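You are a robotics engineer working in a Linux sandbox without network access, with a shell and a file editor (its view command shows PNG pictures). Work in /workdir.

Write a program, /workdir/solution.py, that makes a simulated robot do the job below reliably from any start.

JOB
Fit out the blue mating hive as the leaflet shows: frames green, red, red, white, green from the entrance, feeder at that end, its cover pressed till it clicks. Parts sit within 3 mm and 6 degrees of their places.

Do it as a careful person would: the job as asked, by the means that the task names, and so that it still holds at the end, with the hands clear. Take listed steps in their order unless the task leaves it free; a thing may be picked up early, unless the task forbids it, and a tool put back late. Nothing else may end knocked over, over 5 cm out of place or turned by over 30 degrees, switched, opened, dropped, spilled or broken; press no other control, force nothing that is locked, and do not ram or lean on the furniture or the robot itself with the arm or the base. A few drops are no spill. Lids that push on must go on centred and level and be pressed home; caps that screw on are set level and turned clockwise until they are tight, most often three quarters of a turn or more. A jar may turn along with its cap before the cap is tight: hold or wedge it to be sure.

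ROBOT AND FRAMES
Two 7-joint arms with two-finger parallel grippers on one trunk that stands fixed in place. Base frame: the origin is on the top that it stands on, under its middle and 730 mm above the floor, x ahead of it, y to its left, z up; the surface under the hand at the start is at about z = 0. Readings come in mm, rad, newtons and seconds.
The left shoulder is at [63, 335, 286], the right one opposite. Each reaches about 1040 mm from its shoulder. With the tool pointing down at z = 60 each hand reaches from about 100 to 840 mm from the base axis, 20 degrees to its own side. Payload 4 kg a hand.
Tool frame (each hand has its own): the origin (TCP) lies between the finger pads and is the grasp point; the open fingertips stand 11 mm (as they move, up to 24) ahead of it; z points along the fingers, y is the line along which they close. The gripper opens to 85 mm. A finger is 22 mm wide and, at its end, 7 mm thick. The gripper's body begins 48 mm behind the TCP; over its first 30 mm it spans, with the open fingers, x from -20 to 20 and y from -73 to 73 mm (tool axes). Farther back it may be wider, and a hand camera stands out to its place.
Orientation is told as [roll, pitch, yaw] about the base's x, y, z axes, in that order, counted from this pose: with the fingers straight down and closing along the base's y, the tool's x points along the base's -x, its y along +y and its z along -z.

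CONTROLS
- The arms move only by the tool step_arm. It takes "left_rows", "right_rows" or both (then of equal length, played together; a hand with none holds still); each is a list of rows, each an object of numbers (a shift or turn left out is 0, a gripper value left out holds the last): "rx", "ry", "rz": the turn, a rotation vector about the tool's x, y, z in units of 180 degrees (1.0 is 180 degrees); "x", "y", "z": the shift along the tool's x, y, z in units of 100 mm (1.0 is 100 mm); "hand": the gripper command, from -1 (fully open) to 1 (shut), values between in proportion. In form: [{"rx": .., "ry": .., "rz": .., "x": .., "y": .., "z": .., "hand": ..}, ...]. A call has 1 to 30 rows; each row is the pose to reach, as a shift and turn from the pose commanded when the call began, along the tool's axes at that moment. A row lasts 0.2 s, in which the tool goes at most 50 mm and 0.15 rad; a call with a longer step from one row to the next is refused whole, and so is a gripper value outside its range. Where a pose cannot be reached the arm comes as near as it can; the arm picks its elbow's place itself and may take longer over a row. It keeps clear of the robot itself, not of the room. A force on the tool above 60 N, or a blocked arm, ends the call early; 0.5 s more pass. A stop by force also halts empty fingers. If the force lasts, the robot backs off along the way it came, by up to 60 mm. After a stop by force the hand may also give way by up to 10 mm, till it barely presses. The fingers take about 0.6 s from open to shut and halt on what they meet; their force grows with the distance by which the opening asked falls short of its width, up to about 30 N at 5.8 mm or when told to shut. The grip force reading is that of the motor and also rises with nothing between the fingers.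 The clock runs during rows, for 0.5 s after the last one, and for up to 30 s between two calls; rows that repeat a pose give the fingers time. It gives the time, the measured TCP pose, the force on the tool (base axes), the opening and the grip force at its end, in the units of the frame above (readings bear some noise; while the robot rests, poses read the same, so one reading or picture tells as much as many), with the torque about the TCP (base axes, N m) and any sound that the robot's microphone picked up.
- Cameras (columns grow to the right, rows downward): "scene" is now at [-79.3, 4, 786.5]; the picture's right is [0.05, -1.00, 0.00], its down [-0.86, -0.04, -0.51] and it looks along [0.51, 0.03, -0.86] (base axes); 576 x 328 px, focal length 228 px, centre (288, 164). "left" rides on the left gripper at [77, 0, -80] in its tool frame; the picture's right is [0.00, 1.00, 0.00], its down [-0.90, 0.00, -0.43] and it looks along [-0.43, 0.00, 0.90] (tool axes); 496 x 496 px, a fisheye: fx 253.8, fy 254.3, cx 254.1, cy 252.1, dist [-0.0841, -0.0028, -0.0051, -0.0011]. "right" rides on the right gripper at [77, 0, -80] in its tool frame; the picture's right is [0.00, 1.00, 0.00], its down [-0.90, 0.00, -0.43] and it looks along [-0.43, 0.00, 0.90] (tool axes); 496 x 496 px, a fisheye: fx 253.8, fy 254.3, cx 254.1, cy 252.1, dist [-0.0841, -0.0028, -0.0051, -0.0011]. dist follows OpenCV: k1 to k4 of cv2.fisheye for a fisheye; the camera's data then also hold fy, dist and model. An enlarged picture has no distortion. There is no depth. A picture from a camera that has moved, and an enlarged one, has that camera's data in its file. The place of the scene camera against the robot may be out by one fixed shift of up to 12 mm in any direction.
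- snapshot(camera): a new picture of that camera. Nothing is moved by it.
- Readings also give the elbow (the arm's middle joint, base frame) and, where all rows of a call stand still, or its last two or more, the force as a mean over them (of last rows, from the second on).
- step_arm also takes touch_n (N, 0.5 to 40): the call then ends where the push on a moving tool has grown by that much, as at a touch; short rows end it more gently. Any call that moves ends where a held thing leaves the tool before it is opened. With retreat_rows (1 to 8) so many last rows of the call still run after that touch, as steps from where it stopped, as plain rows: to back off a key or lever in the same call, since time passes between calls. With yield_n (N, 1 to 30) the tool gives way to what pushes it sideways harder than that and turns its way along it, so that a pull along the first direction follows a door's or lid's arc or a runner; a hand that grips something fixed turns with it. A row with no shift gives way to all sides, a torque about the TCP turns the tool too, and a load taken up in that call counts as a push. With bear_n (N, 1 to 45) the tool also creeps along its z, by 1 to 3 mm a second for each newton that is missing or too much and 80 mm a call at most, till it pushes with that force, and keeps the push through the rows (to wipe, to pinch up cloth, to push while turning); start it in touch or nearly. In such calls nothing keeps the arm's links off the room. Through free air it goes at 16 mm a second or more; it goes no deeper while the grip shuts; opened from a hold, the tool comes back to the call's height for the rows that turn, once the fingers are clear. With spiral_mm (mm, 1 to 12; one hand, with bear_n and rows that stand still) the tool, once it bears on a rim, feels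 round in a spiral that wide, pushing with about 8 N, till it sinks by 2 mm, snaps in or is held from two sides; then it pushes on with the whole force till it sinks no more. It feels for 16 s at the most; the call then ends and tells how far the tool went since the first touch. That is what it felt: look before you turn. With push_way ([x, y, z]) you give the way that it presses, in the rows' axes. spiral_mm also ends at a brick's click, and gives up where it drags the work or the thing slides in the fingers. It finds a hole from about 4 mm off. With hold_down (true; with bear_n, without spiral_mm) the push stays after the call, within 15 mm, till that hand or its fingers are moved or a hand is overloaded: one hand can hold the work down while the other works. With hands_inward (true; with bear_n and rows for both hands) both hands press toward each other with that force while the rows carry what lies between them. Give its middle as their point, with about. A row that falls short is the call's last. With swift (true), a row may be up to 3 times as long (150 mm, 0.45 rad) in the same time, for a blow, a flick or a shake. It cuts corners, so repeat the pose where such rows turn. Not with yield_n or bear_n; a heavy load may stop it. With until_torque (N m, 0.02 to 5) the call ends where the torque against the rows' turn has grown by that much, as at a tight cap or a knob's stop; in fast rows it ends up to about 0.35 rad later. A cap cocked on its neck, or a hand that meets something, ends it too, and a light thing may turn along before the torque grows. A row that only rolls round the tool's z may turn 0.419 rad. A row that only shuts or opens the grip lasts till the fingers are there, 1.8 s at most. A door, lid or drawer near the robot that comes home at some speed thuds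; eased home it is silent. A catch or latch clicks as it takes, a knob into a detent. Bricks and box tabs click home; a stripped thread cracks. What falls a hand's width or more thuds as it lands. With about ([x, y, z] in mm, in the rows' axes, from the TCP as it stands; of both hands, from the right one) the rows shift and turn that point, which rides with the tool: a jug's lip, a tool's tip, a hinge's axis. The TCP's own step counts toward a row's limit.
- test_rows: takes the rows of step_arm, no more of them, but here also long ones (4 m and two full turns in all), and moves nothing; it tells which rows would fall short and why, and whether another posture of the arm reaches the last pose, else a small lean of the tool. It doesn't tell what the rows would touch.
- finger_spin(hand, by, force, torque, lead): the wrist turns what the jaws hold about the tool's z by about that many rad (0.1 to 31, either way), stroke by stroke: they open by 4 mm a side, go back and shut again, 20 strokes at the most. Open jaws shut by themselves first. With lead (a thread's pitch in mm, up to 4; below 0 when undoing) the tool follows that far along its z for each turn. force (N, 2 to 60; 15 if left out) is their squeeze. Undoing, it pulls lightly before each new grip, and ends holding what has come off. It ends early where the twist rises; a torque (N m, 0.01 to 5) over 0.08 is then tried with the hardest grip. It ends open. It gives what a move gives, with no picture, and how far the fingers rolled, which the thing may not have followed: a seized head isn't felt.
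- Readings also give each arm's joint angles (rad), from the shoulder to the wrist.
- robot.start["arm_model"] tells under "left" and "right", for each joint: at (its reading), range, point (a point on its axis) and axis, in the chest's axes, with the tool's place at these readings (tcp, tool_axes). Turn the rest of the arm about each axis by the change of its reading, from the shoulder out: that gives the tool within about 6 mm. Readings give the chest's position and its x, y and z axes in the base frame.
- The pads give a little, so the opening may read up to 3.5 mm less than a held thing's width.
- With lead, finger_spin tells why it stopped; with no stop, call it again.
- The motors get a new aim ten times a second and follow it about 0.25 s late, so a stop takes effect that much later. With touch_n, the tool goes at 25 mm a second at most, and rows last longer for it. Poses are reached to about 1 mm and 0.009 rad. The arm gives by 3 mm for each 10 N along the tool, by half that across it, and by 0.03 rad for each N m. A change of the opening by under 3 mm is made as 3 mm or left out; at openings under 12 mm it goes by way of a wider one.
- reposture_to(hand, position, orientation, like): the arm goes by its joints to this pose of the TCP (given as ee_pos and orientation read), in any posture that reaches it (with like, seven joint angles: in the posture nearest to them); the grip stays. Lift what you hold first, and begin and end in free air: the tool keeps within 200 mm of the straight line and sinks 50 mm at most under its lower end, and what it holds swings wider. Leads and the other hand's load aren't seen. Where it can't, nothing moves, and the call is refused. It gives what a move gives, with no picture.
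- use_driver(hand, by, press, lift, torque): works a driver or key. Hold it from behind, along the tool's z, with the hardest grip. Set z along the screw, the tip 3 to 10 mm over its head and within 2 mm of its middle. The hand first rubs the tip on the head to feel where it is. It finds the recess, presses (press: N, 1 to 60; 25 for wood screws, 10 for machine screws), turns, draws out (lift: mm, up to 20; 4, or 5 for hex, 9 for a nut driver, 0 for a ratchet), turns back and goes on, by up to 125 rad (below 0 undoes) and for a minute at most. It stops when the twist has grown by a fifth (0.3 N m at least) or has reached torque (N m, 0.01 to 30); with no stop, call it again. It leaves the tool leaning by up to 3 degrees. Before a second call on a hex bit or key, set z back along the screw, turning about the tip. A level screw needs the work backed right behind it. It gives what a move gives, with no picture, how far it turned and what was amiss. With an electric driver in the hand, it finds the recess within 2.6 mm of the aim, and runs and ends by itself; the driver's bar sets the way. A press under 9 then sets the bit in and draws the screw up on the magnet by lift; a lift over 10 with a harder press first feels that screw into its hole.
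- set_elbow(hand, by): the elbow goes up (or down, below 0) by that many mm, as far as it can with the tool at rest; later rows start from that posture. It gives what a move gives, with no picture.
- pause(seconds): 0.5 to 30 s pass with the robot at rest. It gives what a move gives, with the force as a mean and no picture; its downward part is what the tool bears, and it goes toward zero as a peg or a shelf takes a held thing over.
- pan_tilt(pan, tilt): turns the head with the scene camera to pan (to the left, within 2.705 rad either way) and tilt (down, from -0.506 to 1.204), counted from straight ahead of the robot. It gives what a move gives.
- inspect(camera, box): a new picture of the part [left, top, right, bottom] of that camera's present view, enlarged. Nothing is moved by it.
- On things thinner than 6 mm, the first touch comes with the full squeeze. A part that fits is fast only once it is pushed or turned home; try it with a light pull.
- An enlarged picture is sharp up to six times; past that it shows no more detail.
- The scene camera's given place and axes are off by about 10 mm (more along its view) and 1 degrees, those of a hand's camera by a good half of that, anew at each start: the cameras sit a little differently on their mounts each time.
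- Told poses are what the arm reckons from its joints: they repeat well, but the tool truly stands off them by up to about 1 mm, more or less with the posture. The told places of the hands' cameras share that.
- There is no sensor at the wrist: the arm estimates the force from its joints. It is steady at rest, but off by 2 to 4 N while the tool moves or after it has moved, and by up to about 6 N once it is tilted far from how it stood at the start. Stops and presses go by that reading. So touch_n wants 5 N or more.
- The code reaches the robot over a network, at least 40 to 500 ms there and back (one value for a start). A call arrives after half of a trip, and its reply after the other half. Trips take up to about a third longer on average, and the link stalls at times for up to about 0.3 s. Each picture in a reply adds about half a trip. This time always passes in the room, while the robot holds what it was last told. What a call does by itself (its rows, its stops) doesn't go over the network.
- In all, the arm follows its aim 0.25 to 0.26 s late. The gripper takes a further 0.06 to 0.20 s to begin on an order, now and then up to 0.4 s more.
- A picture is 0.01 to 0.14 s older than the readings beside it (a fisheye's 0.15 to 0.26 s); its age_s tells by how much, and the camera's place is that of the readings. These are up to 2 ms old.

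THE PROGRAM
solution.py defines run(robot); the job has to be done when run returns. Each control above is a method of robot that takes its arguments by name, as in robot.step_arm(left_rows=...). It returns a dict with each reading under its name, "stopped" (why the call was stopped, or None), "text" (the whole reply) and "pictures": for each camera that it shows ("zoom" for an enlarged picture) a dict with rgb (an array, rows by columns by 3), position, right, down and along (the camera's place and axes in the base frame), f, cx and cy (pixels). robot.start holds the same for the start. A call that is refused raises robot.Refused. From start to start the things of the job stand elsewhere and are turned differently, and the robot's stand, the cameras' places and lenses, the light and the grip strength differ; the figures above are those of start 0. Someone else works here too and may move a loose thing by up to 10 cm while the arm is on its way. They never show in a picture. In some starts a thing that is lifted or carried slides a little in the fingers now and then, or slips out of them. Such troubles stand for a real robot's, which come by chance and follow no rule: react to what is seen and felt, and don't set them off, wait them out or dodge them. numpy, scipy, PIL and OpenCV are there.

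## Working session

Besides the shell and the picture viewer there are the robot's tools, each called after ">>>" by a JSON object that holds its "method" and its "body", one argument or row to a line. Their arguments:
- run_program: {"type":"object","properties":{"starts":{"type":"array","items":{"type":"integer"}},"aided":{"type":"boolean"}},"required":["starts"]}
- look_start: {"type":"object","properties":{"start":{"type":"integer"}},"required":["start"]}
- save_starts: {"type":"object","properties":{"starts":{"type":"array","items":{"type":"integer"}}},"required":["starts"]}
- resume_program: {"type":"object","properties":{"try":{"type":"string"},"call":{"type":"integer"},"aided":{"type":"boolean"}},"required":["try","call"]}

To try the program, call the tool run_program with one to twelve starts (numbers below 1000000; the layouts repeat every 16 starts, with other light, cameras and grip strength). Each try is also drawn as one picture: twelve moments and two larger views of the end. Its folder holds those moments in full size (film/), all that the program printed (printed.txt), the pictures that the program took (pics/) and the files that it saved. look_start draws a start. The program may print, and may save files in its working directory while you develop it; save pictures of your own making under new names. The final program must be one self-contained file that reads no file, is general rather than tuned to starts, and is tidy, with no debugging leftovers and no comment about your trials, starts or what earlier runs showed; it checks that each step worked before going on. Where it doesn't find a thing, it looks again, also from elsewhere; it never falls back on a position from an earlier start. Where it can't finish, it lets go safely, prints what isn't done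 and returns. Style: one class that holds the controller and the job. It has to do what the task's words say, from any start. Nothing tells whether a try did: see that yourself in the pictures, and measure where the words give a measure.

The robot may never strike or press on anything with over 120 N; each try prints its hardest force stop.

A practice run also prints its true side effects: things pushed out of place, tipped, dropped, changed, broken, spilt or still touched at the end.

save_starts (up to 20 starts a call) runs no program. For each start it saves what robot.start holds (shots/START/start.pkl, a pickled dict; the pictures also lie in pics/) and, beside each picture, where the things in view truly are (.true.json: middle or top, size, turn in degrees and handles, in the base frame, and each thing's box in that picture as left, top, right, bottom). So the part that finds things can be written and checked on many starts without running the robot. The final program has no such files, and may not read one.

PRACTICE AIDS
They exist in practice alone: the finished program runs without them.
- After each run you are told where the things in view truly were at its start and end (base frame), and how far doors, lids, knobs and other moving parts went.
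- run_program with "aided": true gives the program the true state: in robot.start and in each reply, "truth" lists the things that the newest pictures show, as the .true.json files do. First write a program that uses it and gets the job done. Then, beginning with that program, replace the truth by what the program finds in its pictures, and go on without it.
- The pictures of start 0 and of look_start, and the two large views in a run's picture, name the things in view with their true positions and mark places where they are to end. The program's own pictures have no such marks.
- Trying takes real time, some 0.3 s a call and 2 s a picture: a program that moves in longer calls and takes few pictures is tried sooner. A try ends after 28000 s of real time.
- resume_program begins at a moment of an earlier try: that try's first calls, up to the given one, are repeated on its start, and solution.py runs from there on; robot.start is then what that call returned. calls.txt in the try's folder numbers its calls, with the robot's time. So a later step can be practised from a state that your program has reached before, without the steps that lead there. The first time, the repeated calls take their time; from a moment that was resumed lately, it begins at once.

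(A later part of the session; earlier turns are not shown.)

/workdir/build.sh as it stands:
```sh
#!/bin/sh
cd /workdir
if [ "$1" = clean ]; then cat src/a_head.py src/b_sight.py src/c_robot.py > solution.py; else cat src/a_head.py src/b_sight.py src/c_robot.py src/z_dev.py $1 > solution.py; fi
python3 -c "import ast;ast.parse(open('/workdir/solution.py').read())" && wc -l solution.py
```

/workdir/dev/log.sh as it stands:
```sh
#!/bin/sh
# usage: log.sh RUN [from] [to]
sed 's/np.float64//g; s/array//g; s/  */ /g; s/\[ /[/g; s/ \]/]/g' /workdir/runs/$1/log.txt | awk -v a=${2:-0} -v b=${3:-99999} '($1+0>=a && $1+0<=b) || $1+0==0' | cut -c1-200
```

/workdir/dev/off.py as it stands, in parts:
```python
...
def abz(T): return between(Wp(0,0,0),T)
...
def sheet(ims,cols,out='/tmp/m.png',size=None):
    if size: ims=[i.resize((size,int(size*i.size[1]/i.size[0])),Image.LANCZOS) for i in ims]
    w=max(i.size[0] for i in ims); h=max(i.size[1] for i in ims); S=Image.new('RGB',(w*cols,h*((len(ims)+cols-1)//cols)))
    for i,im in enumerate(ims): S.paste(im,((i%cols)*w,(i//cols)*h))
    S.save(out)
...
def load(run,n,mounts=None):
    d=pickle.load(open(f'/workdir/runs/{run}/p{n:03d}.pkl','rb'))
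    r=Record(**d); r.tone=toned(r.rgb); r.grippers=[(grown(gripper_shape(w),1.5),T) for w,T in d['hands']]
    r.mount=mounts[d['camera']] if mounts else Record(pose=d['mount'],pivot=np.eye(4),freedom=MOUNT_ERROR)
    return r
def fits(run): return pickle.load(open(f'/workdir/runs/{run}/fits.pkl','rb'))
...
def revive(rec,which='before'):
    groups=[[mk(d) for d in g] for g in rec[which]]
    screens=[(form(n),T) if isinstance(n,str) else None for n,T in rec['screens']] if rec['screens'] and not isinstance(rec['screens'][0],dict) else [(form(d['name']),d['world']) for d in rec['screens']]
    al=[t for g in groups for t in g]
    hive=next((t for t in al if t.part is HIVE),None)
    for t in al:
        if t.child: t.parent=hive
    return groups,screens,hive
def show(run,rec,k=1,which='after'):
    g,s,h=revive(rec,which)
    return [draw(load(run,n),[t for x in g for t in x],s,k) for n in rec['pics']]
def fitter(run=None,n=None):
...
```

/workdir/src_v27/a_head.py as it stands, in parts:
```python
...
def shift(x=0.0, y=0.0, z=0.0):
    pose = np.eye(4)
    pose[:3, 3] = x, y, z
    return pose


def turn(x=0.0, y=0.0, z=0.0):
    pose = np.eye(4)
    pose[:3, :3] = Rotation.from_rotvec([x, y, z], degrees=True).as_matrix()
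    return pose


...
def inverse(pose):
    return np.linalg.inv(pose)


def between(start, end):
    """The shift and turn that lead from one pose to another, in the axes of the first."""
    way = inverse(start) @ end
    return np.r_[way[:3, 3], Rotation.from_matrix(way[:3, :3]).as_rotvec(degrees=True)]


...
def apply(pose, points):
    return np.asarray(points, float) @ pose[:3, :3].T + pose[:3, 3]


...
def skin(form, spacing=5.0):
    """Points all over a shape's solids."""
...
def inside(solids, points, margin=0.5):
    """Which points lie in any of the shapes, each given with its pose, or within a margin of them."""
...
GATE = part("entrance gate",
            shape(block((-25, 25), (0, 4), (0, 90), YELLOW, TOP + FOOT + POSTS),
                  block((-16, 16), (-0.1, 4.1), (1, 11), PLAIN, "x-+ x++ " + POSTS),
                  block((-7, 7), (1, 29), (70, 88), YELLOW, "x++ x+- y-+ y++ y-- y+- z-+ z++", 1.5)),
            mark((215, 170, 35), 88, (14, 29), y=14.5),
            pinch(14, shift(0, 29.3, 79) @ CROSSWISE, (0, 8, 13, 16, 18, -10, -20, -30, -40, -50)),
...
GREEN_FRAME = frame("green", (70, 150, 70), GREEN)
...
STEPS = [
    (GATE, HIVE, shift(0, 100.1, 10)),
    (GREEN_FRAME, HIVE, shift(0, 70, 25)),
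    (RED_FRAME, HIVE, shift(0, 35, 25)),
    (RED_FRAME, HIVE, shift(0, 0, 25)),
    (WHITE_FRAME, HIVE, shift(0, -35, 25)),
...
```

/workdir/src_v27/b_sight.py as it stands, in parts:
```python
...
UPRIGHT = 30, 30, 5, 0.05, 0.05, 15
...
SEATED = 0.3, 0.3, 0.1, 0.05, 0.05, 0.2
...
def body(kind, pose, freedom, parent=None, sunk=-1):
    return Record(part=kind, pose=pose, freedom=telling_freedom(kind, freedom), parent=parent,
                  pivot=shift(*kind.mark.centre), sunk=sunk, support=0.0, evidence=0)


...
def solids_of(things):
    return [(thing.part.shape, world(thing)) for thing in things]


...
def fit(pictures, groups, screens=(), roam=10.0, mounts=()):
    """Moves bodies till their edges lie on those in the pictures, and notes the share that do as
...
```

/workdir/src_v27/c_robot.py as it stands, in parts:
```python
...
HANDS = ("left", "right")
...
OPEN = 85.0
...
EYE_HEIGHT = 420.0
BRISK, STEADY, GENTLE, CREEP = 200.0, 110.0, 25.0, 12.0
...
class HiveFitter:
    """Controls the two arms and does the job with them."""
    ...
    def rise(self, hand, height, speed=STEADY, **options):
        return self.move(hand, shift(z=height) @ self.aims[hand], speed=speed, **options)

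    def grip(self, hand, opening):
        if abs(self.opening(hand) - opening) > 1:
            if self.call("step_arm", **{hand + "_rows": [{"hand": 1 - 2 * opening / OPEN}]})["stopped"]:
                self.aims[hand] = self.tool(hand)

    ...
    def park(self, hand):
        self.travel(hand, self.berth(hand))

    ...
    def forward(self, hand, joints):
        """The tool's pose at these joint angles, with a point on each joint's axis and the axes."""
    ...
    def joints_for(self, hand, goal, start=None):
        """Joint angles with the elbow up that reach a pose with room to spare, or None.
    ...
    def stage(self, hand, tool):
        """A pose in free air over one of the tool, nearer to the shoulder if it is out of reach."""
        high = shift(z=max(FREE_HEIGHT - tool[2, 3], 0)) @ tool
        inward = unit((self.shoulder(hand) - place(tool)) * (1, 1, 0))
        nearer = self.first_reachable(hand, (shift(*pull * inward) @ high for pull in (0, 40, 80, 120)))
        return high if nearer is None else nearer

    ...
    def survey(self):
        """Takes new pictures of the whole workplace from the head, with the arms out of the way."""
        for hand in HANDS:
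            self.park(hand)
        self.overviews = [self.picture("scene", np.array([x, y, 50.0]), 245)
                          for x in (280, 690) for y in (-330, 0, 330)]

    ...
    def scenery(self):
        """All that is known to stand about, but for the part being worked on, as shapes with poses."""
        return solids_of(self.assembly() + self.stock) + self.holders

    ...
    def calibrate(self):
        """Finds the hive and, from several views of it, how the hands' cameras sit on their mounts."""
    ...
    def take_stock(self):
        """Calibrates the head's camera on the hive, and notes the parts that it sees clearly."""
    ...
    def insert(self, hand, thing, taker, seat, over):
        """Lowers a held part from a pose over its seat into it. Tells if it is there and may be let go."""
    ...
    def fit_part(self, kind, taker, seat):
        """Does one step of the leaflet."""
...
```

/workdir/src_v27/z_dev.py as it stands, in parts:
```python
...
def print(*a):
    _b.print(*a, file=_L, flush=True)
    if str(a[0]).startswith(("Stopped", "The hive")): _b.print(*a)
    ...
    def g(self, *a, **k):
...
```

```bash
cd /workdir && python3 dev/anom.py 027 | grep -v "refused\|TRAVEL\|MOVE SHORT\|insert #\|MISSING\|thud\|^.......cpu\|fitted out" | cut -c1-170
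```

```text
== 027_start47
entran 186.1 FOUND entrance gate #41 [39, 41] sup 0.94 ev 172 [395.6 106.38 9.57 -0.01 -0.01 0.15] cpu 4 after 3 looks
red fr 376.7 #130 step_arm {} stopped in row 11 (right hand): the held thing left the tool []
red fr 464.9 FOUND red frame #146 [136, 138, 140, 142, 144, 146] fallen sup 0.83 ev 678 [57.27 -19.67 110.83 -0.58 -36.27 5.54] cpu 34 after 2 looks
== 027_start48
crown  620.4 take #276 False 0.98 [-165.31 -49.02 11.37 0.02 0.01 0.17] 25.5 0.0
== 027_start49
entran 215.3 #50 step_arm {} stopped in row 11 (right hand): the held thing left the tool []
entran 306.9 FOUND entrance gate #67 [57, 59, 61, 63, 65, 67] fallen sup 0.94 ev 677 [173.32 92.83 15.55 -79.72 -1.18 2.1] cpu 36 after 2 looks
entran 306.9 plan right RELAY pinch [1, 0] tool yaw -133 slant 4.7 up [173.32 92.83 87.55] over [29.14 67.75 170.62 -0.05 -0. 0.43] cpu 4
entran 384.4 HAND OVER #91 True
== 027_start50
red fr 368.9 #126 step_arm {} stopped in row 7 (right hand): the held thing left the tool []
red fr 456.9 FOUND red frame #143 [133, 135, 137, 139, 141, 143] fallen sup 0.93 ev 491 [238.11 41.56 18.67 1.06 0.23 0.18] cpu 34 after 2 looks
crown  826.6 #309 step_arm {} stopped in row 3 (left hand): the held thing left the tool []
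crown  909.9 FOUND crown board #326 [316, 318, 320, 322, 324, 326] fallen sup 0.95 ev 1278 [-161.98 -56.12 11.3 -0. 0.07 -0.41] cpu 43 after 2 looks
feeder 1250.5 #488 step_arm {} stopped in row 4 (left hand): the held thing left the tool []
feeder 1333.0 FOUND feeder cover #505 [495, 497, 499, 501, 503, 505] fallen sup 0.92 ev 745 [-204.46 116.6 10.72 -0.01 -0.01 -0.12] cpu 28 after 2 looks
== 027_start51
entran 187.4 FOUND entrance gate #41 [39, 41] sup 0.89 ev 154 [395.2 105.41 11.06 -0.01 -0.01 -0.02] cpu 4 after 3 looks
green  310.6 #97 step_arm {} stopped in row 18 (right hand): the held thing left the tool []
green  403.7 FOUND green frame #115 [105, 107, 109, 111, 113, 115] fallen sup 0.82 ev 500 [23.24 32.8 44.07 0.01 4.12 -2.41] cpu 35 after 2 looks
crown  863.9 watch #328 True sup 0.98 0.78 hive [29.08 -40.46 12.94 -0.04] rel [0.87 -0.22 144.85 0.27 0.17 -0.13] slide [0.84 0.84 5.75 0.11 -0.27 0.06]
roof   1258.7 watch #520 True sup 0.71 0.76 hive [27.95 -41.22 13.75 0.14] rel [0.73 1.47 196.13 0.25 0.05 179.92] slide [0.01 -0.65 2.99 0.12 0.09 -0.01]
== 027_start52
== 027_start53
entran 241.5 watch #65 True sup 0.61 0.94 hive [29.29 -40.16 12.49 0.07] rel [-1.52 101.44 54.64 0.31 0.41 -0.02] slide [0.29 -0.03 -0.46 0.08 0.07 0.15]
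== 027_start54
== 027_start55
entran 171.6 FOUND entrance gate #40 [39, 40] sup 0.95 ev 180 [398.48 105.72 9.09 -0.03 -0.02 0.01] cpu 4 after 3 looks
entran 230.0 watch #74 True sup 0.61 0.93 hive [29.75 -39.88 12.66 -0.23] rel [-0.61 100.26 55.56 0.01 -0.02 -0.32] slide [0.46 -0.41 -0.55 -0.11 -0.24 -0.08]
== 027_start56
== 027_start57
entran 175.7 FOUND entrance gate #41 [39, 41] sup 0.96 ev 180 [394.68 104.99 11.02 -0.02 -0. -0.18] cpu 5 after 3 looks
== 027_start58
entran 226.1 #68 step_arm {'bear_n': 10, 'spiral_mm': 3} stopped in row 1 (right hand): it sank and bears again, or is held from two sides []
```

```bash
cd /workdir && ls runs/027_start51 | grep -v "^p[0-9]\|^w[0-9]"; ls runs/027_start51/film; sh dev/log.sh 027_start48 595 660; grep -i -A12 leaflet shots/3/pics/000_scene.true.json | tr -d '\n ' | cut -c1-500; head -c 600 runs/027_start51/calls.txt
```

```text
calls.txt
film
film.png
fits.pkl
log.txt
pics
printed.txt
solution.py
00_0s.png
01_40s.png
02_94s.png
03_160s.png
04_214s.png
05_274s.png
06_418s.png
07_526s.png
08_653s.png
09_814s.png
10_1124s.png
11_1298s.png
 599.4 views left [-165.2 -63.03 36.48] [267] 
 599.4 FOUND crown board #267 [265, 267] sup 0.99 ev 409 [-165.48 -48.82 11.35 0.01 0.01 0.17] cpu 2
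 599.4 plan left pinch [0] tool yaw 135 slant 0.0 up [-165.48 -48.82 161.38] over [29.81 -38.71 161.38 -0.07 0.03 0.17] cpu 0
 618.4 #274 step_arm {} stopped in row 4 (left hand): TOUCH []
 619.4 #275 step_arm {} stopped in row 2 (left hand): TOUCH []
 619.4 feel left 15.2 [0.7, 0.9, 1.7]
 620.4 take #276 False 0.98 [-165.31 -49.02 11.37 0.02 0.01 0.17] 25.5 0.0
 625.2 views left [-165.27 -63.02 36.37] [280] 
 625.2 sighting crown board left [280] at [-165.27 -63.02] [((0.99), 195), ((0.54), 17)] [-139.8 -33.23 11.27 0.01 0. 0.32]
 631.4 views left [-139.72 -47.23 36.26] [282] 
 631.4 FOUND crown board #282 [280, 282] sup 1.00 ev 412 [-139.38 -33.18 11.37 0.01 0.01 0.3] cpu 2
 631.4 plan left pinch [0] tool yaw 135 slant 10.0 up [-139.38 -33.18 161.38] over [29.81 -38.71 161.38 -0.07 0.03 0.17] cpu 0
 651.6 take #290 True 1.00 [-139.4 -33.41 11.45 0.02 0.01 0.28] 12.0 30.8
The hive is fitted out.
cpu 125.979654884 calls 506
{"time_s":0.0,"things":[{"name":"entrancegate","centre":[819.0,-234.0,57.0],"size":[50.0,29.0,90.0],"yaw":135.0,"tilt":1,"foot_top_z":[11.0,102.0],"box":[311,74,319,90]},{"name":"foundationframe","centre":[580.0,-254.0,69.0],"size":[144.0,18.0,100.0],"yaw":135.0,"tilt":0,"foot_top_z":[19.0,119.0],"box":[317,97,338,118]},{"name":"broodframe","centre":[654.0,-180.0,69.0],"size":[144.0,18.0,100.0],"yaw":135.0,"tilt":0,"foot_top_z":[19.0,119.0],"box":[298,88,318,107]},{"name":"broodframe","centre":[
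1 0.9 s step_arm
2 2.1 s step_arm
3 9.7 s reposture_to
4 17.7 s reposture_to
5 18.0 s inspect
6 18.5 s inspect
7 18.9 s inspect
8 19.4 s inspect
9 19.9 s inspect
10 20.4 s inspect
11 29.2 s reposture_to
12 29.5 s inspect
13 40.1 s reposture_to
14 40.4 s inspect
15 47.5 s reposture_to
16 47.8 s inspect
17 54.9 s reposture_to
18 55.2 s inspect
19 58.9 s reposture_to
20 59.2 s inspect
21 67.3 s reposture_to
22 67.6 s inspect
23 80.1 s reposture_to
24 86.5 s reposture_to
25 86.8 s inspect
26 93.9 s reposture_to
27 94.2 s inspect
28 101.3 s reposture_to
29 101.6 s inspect
30 105.4 s reposture_to
31
```

View /workdir/runs/027_start51/film.png

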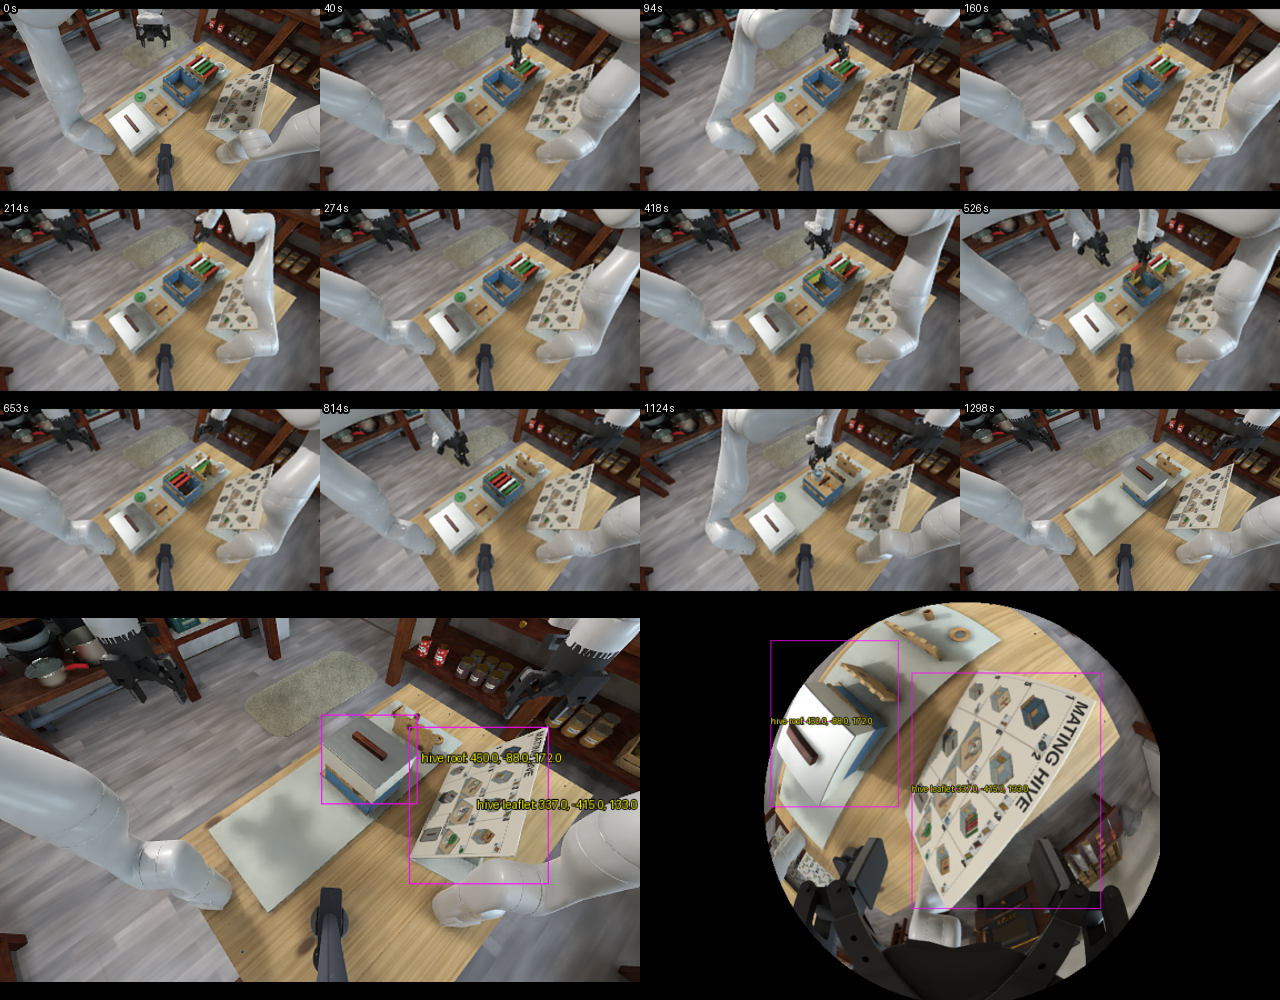

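```bash
cd /workdir && python3 - <<'E'
import json,glob,cv2,numpy as np
for s in sorted(glob.glob('shots/*/pics/000_scene.true.json'),key=lambda p:int(p.split('/')[1]))[:16]:
    for t in json.load(open(s))['things']:
        if 'leaflet' in t['name']: print(s.split('/')[1],t['centre'],t['size'],t['yaw'],t['foot_top_z'])
for run in ('027_start51',):
  fs=sorted(glob.glob(f'runs/{run}/film/*.png')); ims=[cv2.imread(f,0) for f in fs]; print(ims[0].shape)
  h,w=ims[0].shape; k=w/320
  for (x,y) in ((222,120),(252,84)):
    x,y=int(x*k),int((y-9)*k); r=int(9*k); T=ims[-1][y-r:y+r,x-r:x+r]
    out=[]
    for f,im in zip(fs,ims):
        R=im[y-r-8:y+r+8,x-r-8:x+r+8]
        m=cv2.matchTemplate(cv2.resize(R,None,fx=5,fy=5,interpolation=cv2.INTER_CUBIC),cv2.resize(T,None,fx=5,fy=5,interpolation=cv2.INTER_CUBIC),cv2.TM_CCOEFF_NORMED)
        _,v,_,l=cv2.minMaxLoc(m); out.append('%s:%.1f,%.1f(%.2f)'%(f.split('_')[-1][:-4],l[0]/5-8,l[1]/5-8,v))
    print(*out)
E
```

```text
0 [382.0, -475.0, 133.0] [420.0, 193.0, 265.0] 144.0 [0.0, 265.0]
1 [363.0, -457.0, 133.0] [420.0, 193.0, 265.0] 149.0 [0.0, 265.0]
2 [447.0, -470.0, 133.0] [420.0, 193.0, 265.0] 142.0 [0.0, 265.0]
3 [332.0, -417.0, 133.0] [420.0, 193.0, 265.0] 153.0 [0.0, 265.0]
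4 [423.0, -454.0, 133.0] [420.0, 193.0, 265.0] 139.0 [0.0, 265.0]
5 [355.0, -499.0, 133.0] [420.0, 193.0, 265.0] 147.0 [0.0, 265.0]
6 [471.0, -485.0, 133.0] [420.0, 193.0, 265.0] 136.0 [0.0, 265.0]
7 [466.0, -521.0, 133.0] [420.0, 193.0, 265.0] 125.0 [0.0, 265.0]
8 [436.0, -523.0, 133.0] [420.0, 193.0, 265.0] 137.0 [0.0, 265.0]
9 [443.0, -518.0, 133.0] [420.0, 193.0, 265.0] 137.0 [0.0, 265.0]
10 [404.0, -512.0, 133.0] [420.0, 193.0, 265.0] 138.0 [0.0, 265.0]
11 [397.0, -506.0, 133.0] [420.0, 193.0, 265.0] 140.0 [0.0, 265.0]
12 [417.0, -474.0, 133.0] [420.0, 193.0, 265.0] 128.0 [0.0, 265.0]
13 [507.0, -497.0, 133.0] [420.0, 193.0, 265.0] 136.0 [0.0, 265.0]
14 [373.0, -513.0, 133.0] [420.0, 193.0, 265.0] 146.0 [0.0, 265.0]
15 [364.0, -483.0, 133.0] [420.0, 193.0, 265.0] 127.0 [0.0, 265.0]
(400, 640)
0s:0.2,1.8(0.77) 40s:-0.4,1.8(0.75) 94s:0.0,1.6(0.81) 160s:0.0,1.6(0.81) 214s:0.2,0.8(0.82) 274s:0.2,0.8(0.82) 418s:0.2,1.0(0.88) 526s:0.4,1.0(0.85) 653s:0.2,0.8(0.82) 814s:0.2,0.8(0.82) 1124s:0.0,0.8(0.80) 1298s:0.0,0.0(1.00)
0s:0.6,1.0(0.98) 40s:0.6,0.8(0.84) 94s:0.8,0.6(0.76) 160s:0.6,0.8(0.90) 214s:-8.0,-8.0(0.29) 274s:0.4,0.4(0.94) 418s:-1.4,-0.8(0.52) 526s:0.6,0.2(0.90) 653s:0.2,0.4(0.97) 814s:0.2,0.4(0.97) 1124s:0.4,0.2(0.84) 1298s:0.0,0.0(1.00)
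```

```bash
cd /workdir && sed -n 84,95p runs/026_start47/calls.txt; cat > dev/x_res.py <<'E'

def _work(self):
    for hand in HANDS:
        self.grip(hand, OPEN)
        self.rise(hand, max(EYE_HEIGHT - self.aims[hand][2, 3], 0), BRISK)
    self.survey(); self.calibrate()
    self.fitted.append(body(GATE, STEPS[0][2], SEATED, self.hive))
    self.take_stock()
    dummy = body(GREEN_FRAME, _B @ shift(135, 0, 30), UPRIGHT)
    self.stock.insert(0, dummy)
    f = HiveFitter.find
    HiveFitter.find = lambda s, k, e, fallen: f(s, k, e, True)
    try:
        self.fit_part(GREEN_FRAME, self.hive, STEPS[1][2]); print("The hive test ok")
    except RuntimeError as e:
        print("Stopped", e)
    for hand in HANDS: self.park(hand)
HiveFitter.work = _work
E
./build.sh dev/x_res.py
```

```text
84 274.9 s step_arm
85 277.5 s step_arm
86 279.3 s step_arm
87 281.1 s step_arm
88 282.5 s step_arm
89 283.9 s step_arm
90 285.3 s step_arm
91 287.0 s step_arm
92 291.4 s reposture_to
93 291.7 s inspect
94 298.6 s reposture_to
95 298.9 s inspect
1655 solution.py
```

>>> {"method": "resume_program", "body": {
  "try": "026_start47",
  "call": 93
}}

```text
start 47: the program crashed; ended at 299 s after 3 calls; force stops 0; side effects: none; picture: runs/028_start47/film.png
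truly, at the start (base frame, mm): entrance gate middle [819.0, -234.0, 57.0], turned 135.0 degrees; foundation frame middle [580.0, -254.0, 69.0], turned 135.0 degrees; brood frame middle [654.0, -180.0, 69.0], turned 135.0 degrees; brood frame middle [555.0, -279.0, 69.0], turned 135.0 degrees; honey store frame middle [629.0, -205.0, 69.0], turned 135.0 degrees; foundation frame middle [605.0, -230.0, 69.0], turned 135.0 degrees; crown board middle [304.0, 43.0, 25.0], turned 135.0 degrees; queen cage middle [750.0, -304.0, 47.0], turned 135.0 degrees; syrup feeder middle [672.0, -382.0, 35.0], turned 135.0 degrees; bee guard middle [460.0, 120.0, 25.0], turned 135.0 degrees; hive roof middle [170.0, 191.0, 64.0], turned 135.0 degrees; feeder cover middle [392.0, 188.0, 22.0], turned 135.0 degrees; mating hive middle [460.0, -77.0, 79.0], turned 135.0 degrees; hive board middle [456.0, -39.0, 60.0], turned 135.0 degrees; hive leaflet middle [364.0, -482.0, 133.0], turned 127.0 degrees
truly, at the end (base frame, mm): entrance gate middle [530.0, -6.0, 67.0], turned 135.0 degrees; foundation frame middle [580.0, -254.0, 69.0], turned 135.0 degrees; brood frame middle [654.0, -180.0, 69.0], turned 135.0 degrees; brood frame middle [555.0, -279.0, 69.0], turned 135.0 degrees; honey store frame middle [629.0, -205.0, 69.0], turned 135.0 degrees; foundation frame middle [490.0, -265.0, 62.0], turned 135.0 degrees; crown board middle [304.0, 43.0, 25.0], turned 135.0 degrees; queen cage middle [750.0, -304.0, 47.0], turned 135.0 degrees; syrup feeder middle [672.0, -382.0, 35.0], turned 135.0 degrees; bee guard middle [460.0, 120.0, 25.0], turned 135.0 degrees; hive roof middle [170.0, 191.0, 64.0], turned 135.0 degrees; feeder cover middle [392.0, 188.0, 22.0], turned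 135.0 degrees; hive leaflet middle [364.0, -482.0, 133.0], turned 127.0 degrees
Traceback (most recent call last):
  File "solution.py", line 1632, in run
    HiveFitter(robot).work()
    ~~~~~~~~~~~~~~~~~~~~~~^^
  File "solution.py", line 1643, in _work
    self.survey(); self.calibrate()
    ~~~~~~~~~~~^^
  File "solution.py", line 1562, in g
    try: r = f(self, *a, **k)
             ~^^^^^^^^^^^^^^^
  File "solution.py", line 966, in survey
    self.overviews = [self.picture("scene", np.array([x, y, 50.0]), 245)
                      ~~~~~~~~~~~~^^^^^^^^^^^^^^^^^^^^^^^^^^^^^^^^^^^^^^
  File "solution.py", line 1562, in g
    try: r = f(self, *a, **k)
             ~^^^^^^^^^^^^^^^
  File "solution.py", line 937, in picture
    lens, mount = self.robot.start["pictures"][camera], self.mounts[camera]
                  ~~~~~~~~~~~~~~~~~~~~~~~~~~~~^^^^^^^^
KeyError: 'scene'
```

```bash
cd /workdir && sed -i 's/^def _work(self):$/def _work(self):\n    for c in ("scene",) + HANDS: self.robot.start["pictures"][c] = self.robot.snapshot(camera=c)["pictures"][c]/' dev/x_res.py && ./build.sh dev/x_res.py
```

```text
1656 solution.py
```

>>> {"method": "resume_program", "body": {
  "try": "026_start47",
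  "call": 93
}}

```text
start 47: the program ran to its end; ended at 1163 s after 235 calls; force stops 0; side effects: none; picture: runs/029_start47/film.png
truly, at the start (base frame, mm): entrance gate middle [819.0, -234.0, 57.0], turned 135.0 degrees; foundation frame middle [580.0, -254.0, 69.0], turned 135.0 degrees; brood frame middle [654.0, -180.0, 69.0], turned 135.0 degrees; brood frame middle [555.0, -279.0, 69.0], turned 135.0 degrees; honey store frame middle [629.0, -205.0, 69.0], turned 135.0 degrees; foundation frame middle [605.0, -230.0, 69.0], turned 135.0 degrees; crown board middle [304.0, 43.0, 25.0], turned 135.0 degrees; queen cage middle [750.0, -304.0, 47.0], turned 135.0 degrees; syrup feeder middle [672.0, -382.0, 35.0], turned 135.0 degrees; bee guard middle [460.0, 120.0, 25.0], turned 135.0 degrees; hive roof middle [170.0, 191.0, 64.0], turned 135.0 degrees; feeder cover middle [392.0, 188.0, 22.0], turned 135.0 degrees; mating hive middle [460.0, -77.0, 79.0], turned 135.0 degrees; hive board middle [456.0, -39.0, 60.0], turned 135.0 degrees; hive leaflet middle [364.0, -482.0, 133.0], turned 127.0 degrees
truly, at the end (base frame, mm): entrance gate middle [532.0, -5.0, 67.0], turned 136.0 degrees; foundation frame middle [580.0, -254.0, 69.0], turned 135.0 degrees; brood frame middle [654.0, -180.0, 69.0], turned 135.0 degrees; brood frame middle [555.0, -279.0, 69.0], turned 135.0 degrees; honey store frame middle [629.0, -205.0, 69.0], turned 135.0 degrees; foundation frame middle [501.0, -39.0, 87.0], turned -43.0 degrees; crown board middle [304.0, 43.0, 25.0], turned 135.0 degrees; queen cage middle [750.0, -304.0, 47.0], turned 135.0 degrees; syrup feeder middle [672.0, -382.0, 35.0], turned 135.0 degrees; bee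 guard middle [460.0, 120.0, 25.0], turned 135.0 degrees; hive roof middle [170.0, 191.0, 64.0], turned 135.0 degrees; feeder cover middle [392.0, 188.0, 22.0], turned 135.0 degrees; hive leaflet middle [353.0, -489.0, 133.0], turned 129.0 degrees
solution.py:852: UserWarning: Gimbal lock detected. Setting third angle to zero since it is not possible to uniquely determine all angles.
  return any(all(self.swing(hand, pose, 1) or self.swing(hand, pose, 6) for pose in route)
The hive test ok
```

```bash
cd /workdir && sh dev/log.sh 029_start47 420 | cut -c1-180 | tail -40
```

```text
 713.5 PUT BACK
 742.4 views right [109.81 -119.41 70.] [115, 117, 119] 
 742.4 sighting green frame right [115, 117, 119] at [109.81 -119.41] [((0.88), 324), ((0.88), 324), ((0.88), 324)] [126.18 -176.73 18.56 -55.51 83.18 -77.05]
 796.6 views right [222.02 -205.26 18.71] [121, 123, 125] 
 796.6 FOUND green frame #125 [115, 117, 119, 121, 123, 125] fallen sup 0.88 ev 685 [126.45 -176.57 18.06 -55.38 83.27 -76.95] cpu 35
 796.6 plan right RELAY pinch [1, 0] tool yaw -152 slant 6.1 up [126.45 -176.57 90.06] over [31.59 32.78 170.29 0.05 -0.08 -178.62] cpu 2
 824.2 #132 step_arm {} stopped in row 3 (right hand): TOUCH []
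 825.7 #133 step_arm {} stopped in row 4 (right hand): TOUCH []
 827.1 #134 step_arm {} stopped in row 3 (right hand): TOUCH []
 827.1 feel left 12.4 [-0.4, 0.9, -1.8]
 828.3 take #135 False 0.89 [126.49 -176.51 17.76 -55.27 83.18 -76.96] 23.8 0.1
 855.1 views right [222.33 -205.07 70.] [139, 141, 143] 
 855.1 sighting green frame right [139, 141, 143] at [222.33 -205.07] [((0.88), 400), ((0.88), 394), ((0.88), 394)] [127.32 -175.96 18.85 -55.31 82.84 -76.76]
 909.1 views right [223.31 -203.97 19.45] [145, 147, 149] 
 909.1 FOUND green frame #149 [139, 141, 143, 145, 147, 149] fallen sup 0.88 ev 748 [127.05 -176.05 18.3 79.93 53.43 62.02] cpu 37
 909.1 plan right RELAY pinch [1, 0] tool yaw 29 slant 6.3 up [127.05 -176.05 90.3] over [31.59 32.78 170.29 0.05 -0.08 -178.62] cpu 2
 933.2 #153 step_arm {} stopped in row 16 (right hand): TOUCH []
 934.8 #154 step_arm {} stopped in row 4 (right hand): TOUCH []
 936.3 #155 step_arm {} stopped in row 3 (right hand): TOUCH []
 936.3 feel left 8.4 [-1.4, -0.1, -1.4]
 936.3 take #155 False 0.88 [127.05 -176.05 18.3 79.93 53.43 62.02] 24.4 0.0
 968.0 views right [223.1 -203.88 70.] [159, 161, 163] 
 968.0 sighting green frame right [159, 161, 163] at [223.1 -203.88] [((0.86), 376), ((0.86), 376), ((0.86), 374)] [127.07 -175.99 19.11 -55.46 83.22 -76.34]
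1022.1 views right [223.11 -203.86 18.96] [165, 167, 169] 
1022.1 FOUND green frame #169 [159, 161, 163, 165, 167, 169] fallen sup 0.88 ev 744 [127. -176.02 18.36 -55.56 83.1 -76.45] cpu 35
1022.1 plan right RELAY pinch [1, 0] tool yaw -151 slant 6.3 up [127. -176.02 90.36] over [31.59 32.78 170.29 0.05 -0.08 -178.62] cpu 2
1050.2 take #177 True 0.88 [126.9 -175.98 17.94 -55.49 83.03 -76.48] 9.9 31.8
1056.1 NOTE refused ('reposture_to',) right [494.77 -27.37 369.11] it found no way there; nothing moved
1093.3 take #195 True 0.94 [36.07 -22.75 264.89 -31.87 -39.39 31.99] 18.2 31.8
1106.4 HAND OVER #198 True
1106.4 NOTE refused ('reposture_to',) left [501.54 -38.04 310.] it found no way there; nothing moved
1129.8 watch #211 True sup 0.86 0.88 hive [33.29 -37.98 12.09 1.39] rel [-0.34 69.9 156.24 -0.34 0.4 179.98] slide [0.54 0.29 1.93 -0.16 -0.48 0.01]
1139.5 watch #217 True sup 0.99 0.88 hive [33.28 -37.66 12.33 1.33] rel [0.18 70.09 47.56 -0.17 0.13 -179.84] slide [-0.08 0.01 0.15 -0.13 -0.17 -0.13]
1146.1 #220 step_arm {} stopped in row 12 (left hand): TOUCH []
1146.1 feel left 5.7 [0.3, 0.3, 2.0]
1146.1 insert #220 True [0.28 69.92 26.06 0.12 -0.04 -179.83]
1152.7 watch #227 True sup 0.96 0.73 hive [33.05 -38.08 12.81 1.23] rel [-2.15 72.16 27.29 1.48 1.55 -179.42] slide 
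1152.7 CONFIRM #227 green frame True
The hive test ok
cpu 249.159216309 calls 230
```

```bash
cd /workdir && sh dev/log.sh 029_start47 420 715 | grep -v align | cut -c1-200 | tail -42
```

```text
 460.8 views right [135. 0. 70.] [36, 38, 40] 
 460.8 sighting green frame right [36, 38, 40] at [135. 0.] [((0.77), 53), ((0.74), 45), ((0.59), 20)] [288.97 -82.79 23.71 -9.95 -3.44 -0.08]
 517.5 views right [283.01 -65.52 122.03] [42, 44, 46] 
 546.0 views right [263.15 -64.54 70.] [48, 50, 52] 
 546.0 sighting green frame right [48, 50, 52] at [263.15 -64.54] [((0.8), 252), ((0.53), 13)] [184. -134.99 114.21 -179.82 1.41 0.46]
 600.6 views right [183.48 -134.68 14.21] [54, 56, 58] 
 600.6 FOUND green frame #58 [48, 50, 52, 54, 56, 58] fallen sup 0.83 ev 562 [183.84 -135.52 112.94 179.91 -0.68 0.1] cpu 62
 600.6 plan right RELAY pinch [3, 0] tool yaw 135 slant 0.1 up [183.84 -135.52 184.94] over [30.05 30.42 171.49 -0.04 0.09 179.91] cpu 3
 619.9 take #65 True 0.84 [183.95 -135.42 112.81 179.89 -0.69 0.09] 11.9 31.8
 650.5 take #78 True 0.92 [32.9 -69.35 341.41 -104.56 42.89 98.54] 18.2 32.0
 658.8 HAND OVER #81 True
 677.8 watch #89 False sup 0.69 0.40 hive [33.73 -36.95 13.12 1.33] rel [12.2 69.24 168.58 0.45 -9.95 179.02] slide [-2.42 -1.46 -8.02 0.71 10.19 -0.42]
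 681.4 watch #93 False sup 0.58 0.37 hive [33.71 -36.4 12.88 1.45] rel [36.62 64.14 152.7 -2.87 -18.95 -179.1] slide [3.81 1.09 11.07 -3.16 19.28 -0.62]
 684.9 watch #97 False sup 0.64 0.41 hive [33.42 -37.29 12.85 1.41] rel [31.6 70.17 147.73 -0.31 -16.53 -178.58] slide [2.66 0.27 15.09 -0.69 16.67 -1.53]
 688.4 watch #101 False sup 0.62 0.38 hive [34.12 -37.13 12.23 1.38] rel [28.65 68.13 147.87 -0.86 -15.95 -178.8] slide [2.85 0.43 14.58 -1.2 16.07 -1.21]
 691.8 watch #105 False sup 0.65 0.40 hive [33.29 -37.22 12.16 1.38] rel [35.47 65.13 150.86 -2.8 -18.38 -179.16] slide [3.38 0.72 12.08 -2.4 18.69 -0.42]
 691.8 insert #105 False [0.88 69.9 157.58 -0.47 -0.03 179.87]
 698.6 feel left 111.6 [1.7, 0.8, 1.1]
 708.0 MOVE SHORT left [-0.77 -0.05 -10.5 0. -1.6 -0.] [0.937, 1.08, -0.124, 0.021, 0.129, 2.014, -0.141] [2.7, 1.0, 0.0]
 713.5 MOVE SHORT left [1.4 0.29 -31.07 0. -1.49 -0.06] [0.939, 1.056, 0.007, 0.021, 0.003, 2.012, -0.14] [0.9, -0.8, 0.6]
 713.5 PUT BACK
The hive test ok
cpu 249.159216309 calls 230
```

View /workdir/runs/029_start47/film.png

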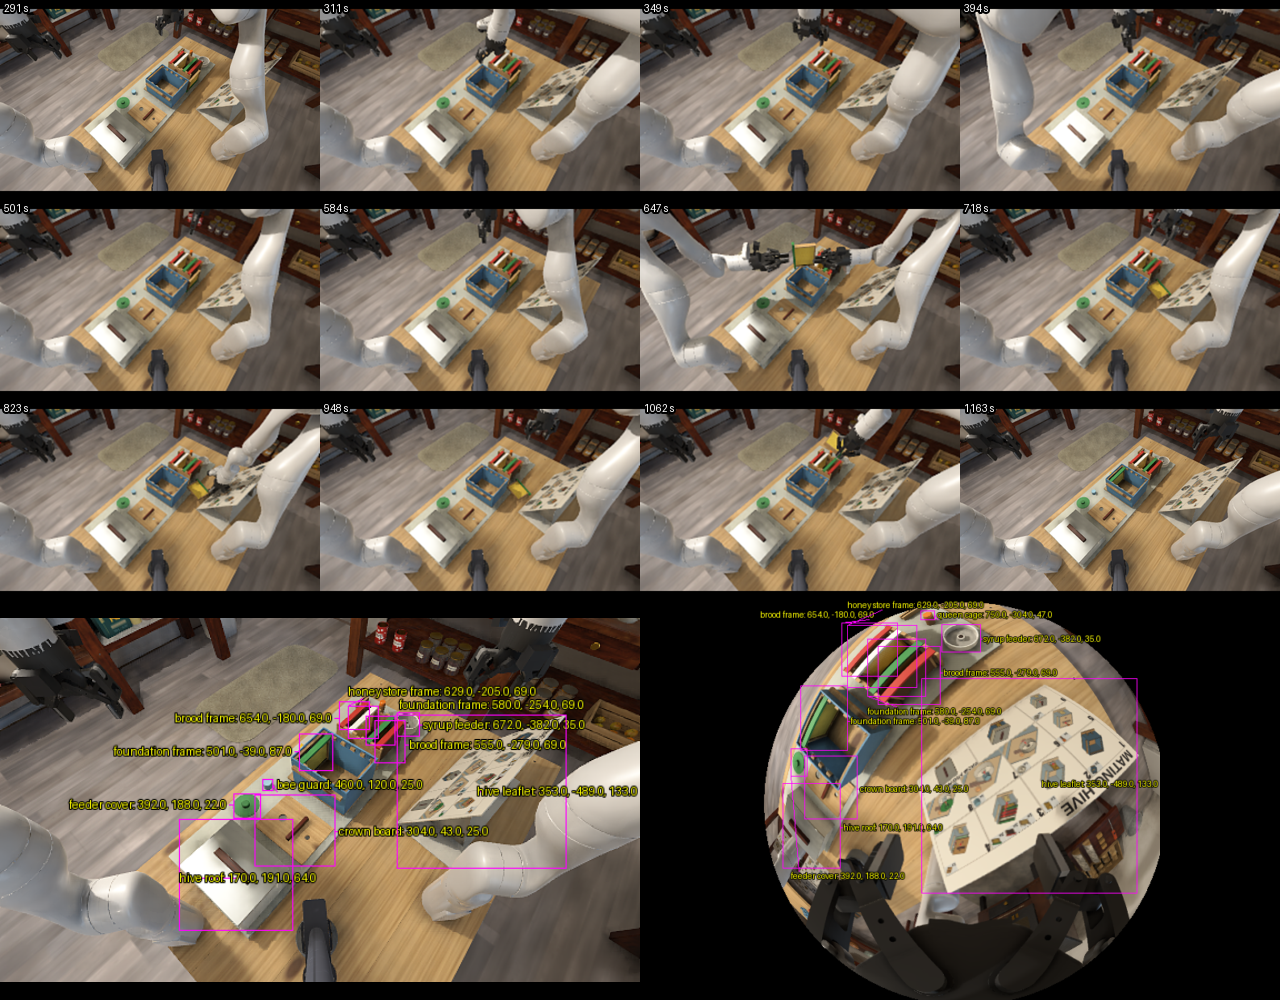

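```bash
cd /workdir && cat > /tmp/v.py <<'E'
exec(open('/workdir/dev/off.py').read())
r='029_start47'; F=fits(r)
a=[x for x in F if 70<=x['n']<=78][0]; b=[x for x in F if x['n']==89][0]
print(a['pics'],b['pics'])
sheet(show(r,a)+show(r,b,which='before'),4,size=480)
E
python3 /tmp/v.py
```

```text
[71, 72] [88, 89]
```

View /tmp/m.png

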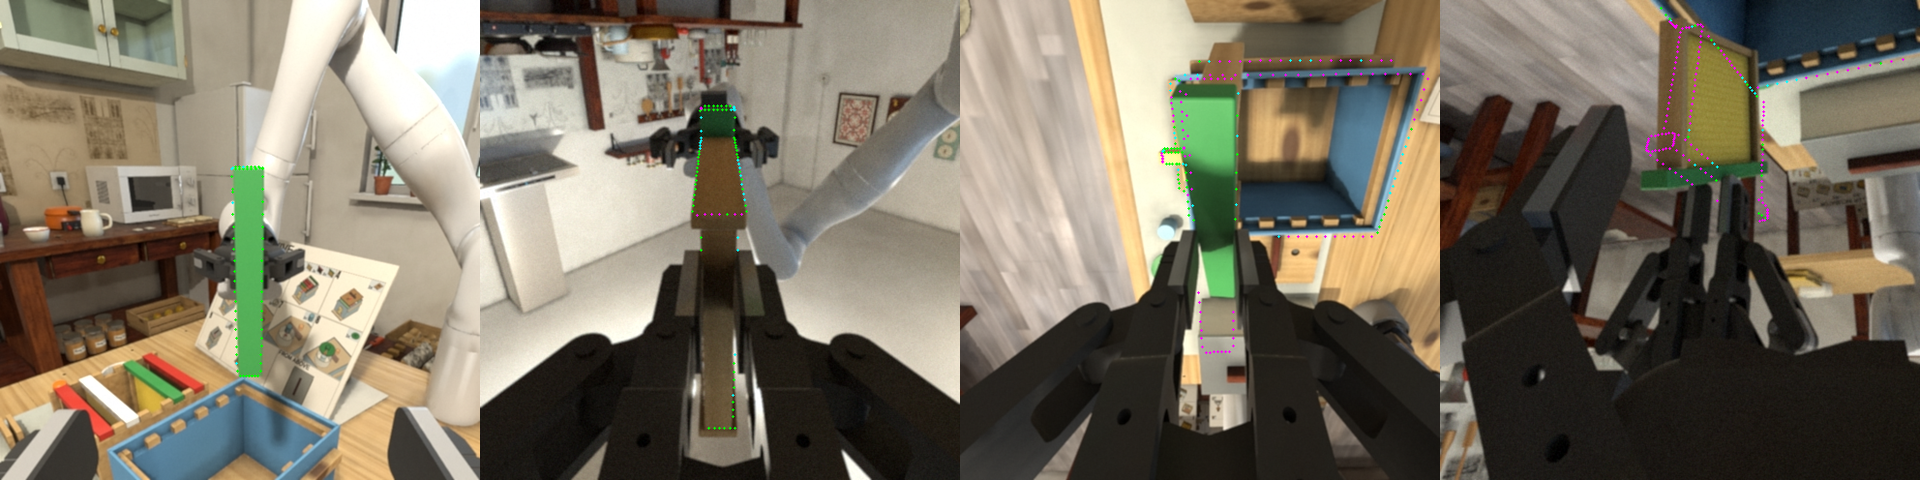

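```bash
cd /workdir && cat > /tmp/v.py <<'E'
exec(open('/workdir/dev/off.py').read())
r='029_start47'; F=fits(r)
b=[x for x in F if x['n']==89][0]
ps=[load(r,n) for n in b['pics']]; g,sc,h=revive(b,'after'); g0,_,_=revive(b); t=g0[1][0]; E0=t.pose.copy()
for lean in (-60,-50,-40,-30,30,40,50,60):
    t.pose=E0@t.pivot@turn(y=lean)@inverse(t.pivot); fit(ps,[[t]],solids_of(g[0]),roam=18); fit(ps,[[t]],solids_of(g[0]),roam=4)
    print(lean,'%.2f'%t.support,between(E0@t.pivot,t.pose@t.pivot))
s=fitter(r,58); a=[x for x in F if x['n']<=78][-1]; p=load(r,a['pics'][-1]); T=a['after'][0][0]['world']
tool=p.hands[0][1]@shift(z=42); grip=inverse(tool)@T; print(between(np.eye(4),tool))
end=s.stage('left',ps[0].hands[0][1]); j0,j1=s.joints_for('left',tool),s.joints_for('left',end); print(j0,j1)
pts=skin(GREEN_FRAME.shape,8)
for u in np.linspace(0,1,11):
    q=s.forward('left',j0+(j1-j0)*u)[0]; P=apply(q@grip,pts); print('%.1f'%u,abz(q)[:3],'low %.0f'%P[:,2].min(),'yup %.2f zup %.2f'%(q[2,1],q[2,2]),inside(s.scenery(),P).any())
for x in F:
    if x['n'] in (65,64,63,62,61,60) : print(x['n'],x['pics'],len(x['before']))
E
python3 /tmp/v.py; sed -n '/^17[0-9] /p;/^18[0-5] /p' runs/029_start47/calls.txt | tr '\n' ';'
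```

```text
-60 0.19 [  8.67  -0.28  -4.36  -0.89 -56.31   1.37]
-50 0.14 [  1.8   -0.37 -15.46  -0.53 -55.36   1.02]
-40 0.14 [ -0.16  -0.62 -17.73   0.11 -45.76   0.96]
-30 0.19 [  3.31  -0.66   0.4    0.64 -21.92   0.89]
30 0.40 [ 3.68  2.07  0.26 -1.49 27.13 -0.47]
40 0.34 [-4.91 -0.44  8.54 -1.34 35.24 -0.9 ]
50 0.23 [-13.49  -0.36   3.48  -1.79  42.26  -1.09]
60 0.22 [-15.41  -0.85   4.42  -0.66  58.53  -1.01]
[429.57   4.26 334.46  67.44 -66.76  71.24]
[ 0.04  0.67  0.    2.13 -1.64  1.6   2.81] [0.7  0.66 0.   0.91 0.   1.58 0.09]
0.0 [-49.28  11.88 334.85] low 264 yup -0.00 zup 0.05 False
0.1 [-57.82 -27.24 329.02] low 257 yup 0.15 zup -0.01 False
0.2 [-70.23 -55.62 316.86] low 244 yup 0.30 zup -0.12 False
0.3 [-82.43 -71.91 300.47] low 219 yup 0.46 zup -0.25 False
0.4 [-90.64 -76.16 282.58] low 192 yup 0.58 zup -0.39 False
0.5 [-91.83 -69.63 266.3 ] low 168 yup 0.66 zup -0.55 False
0.6 [-84.04 -54.59 254.86] low 152 yup 0.65 zup -0.69 False
0.7 [-66.65 -34.   251.31] low 145 yup 0.56 zup -0.82 False
0.8 [-40.41 -11.06 258.21] low 148 yup 0.40 zup -0.92 False
0.9 [ -7.4   11.17 277.41] low 159 yup 0.20 zup -0.98 False
1.0 [ 29.25  30.15 309.87] low 194 yup -0.00 zup -1.00 False
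62 [48, 50, 52, 54, 56, 58, 62] 1
62 [62] 1
170 646.0 s step_arm;171 646.2 s inspect;172 647.5 s step_arm;173 649.3 s step_arm;174 650.5 s step_arm;175 651.9 s step_arm;176 654.7 s step_arm;177 658.8 s reposture_to;178 668.2 s reposture_to;179 669.5 s step_arm;180 670.5 s step_arm;181 671.5 s step_arm;182 676.2 s reposture_to;183 677.8 s step_arm;184 678.1 s inspect;185 678.6 s inspect;
```

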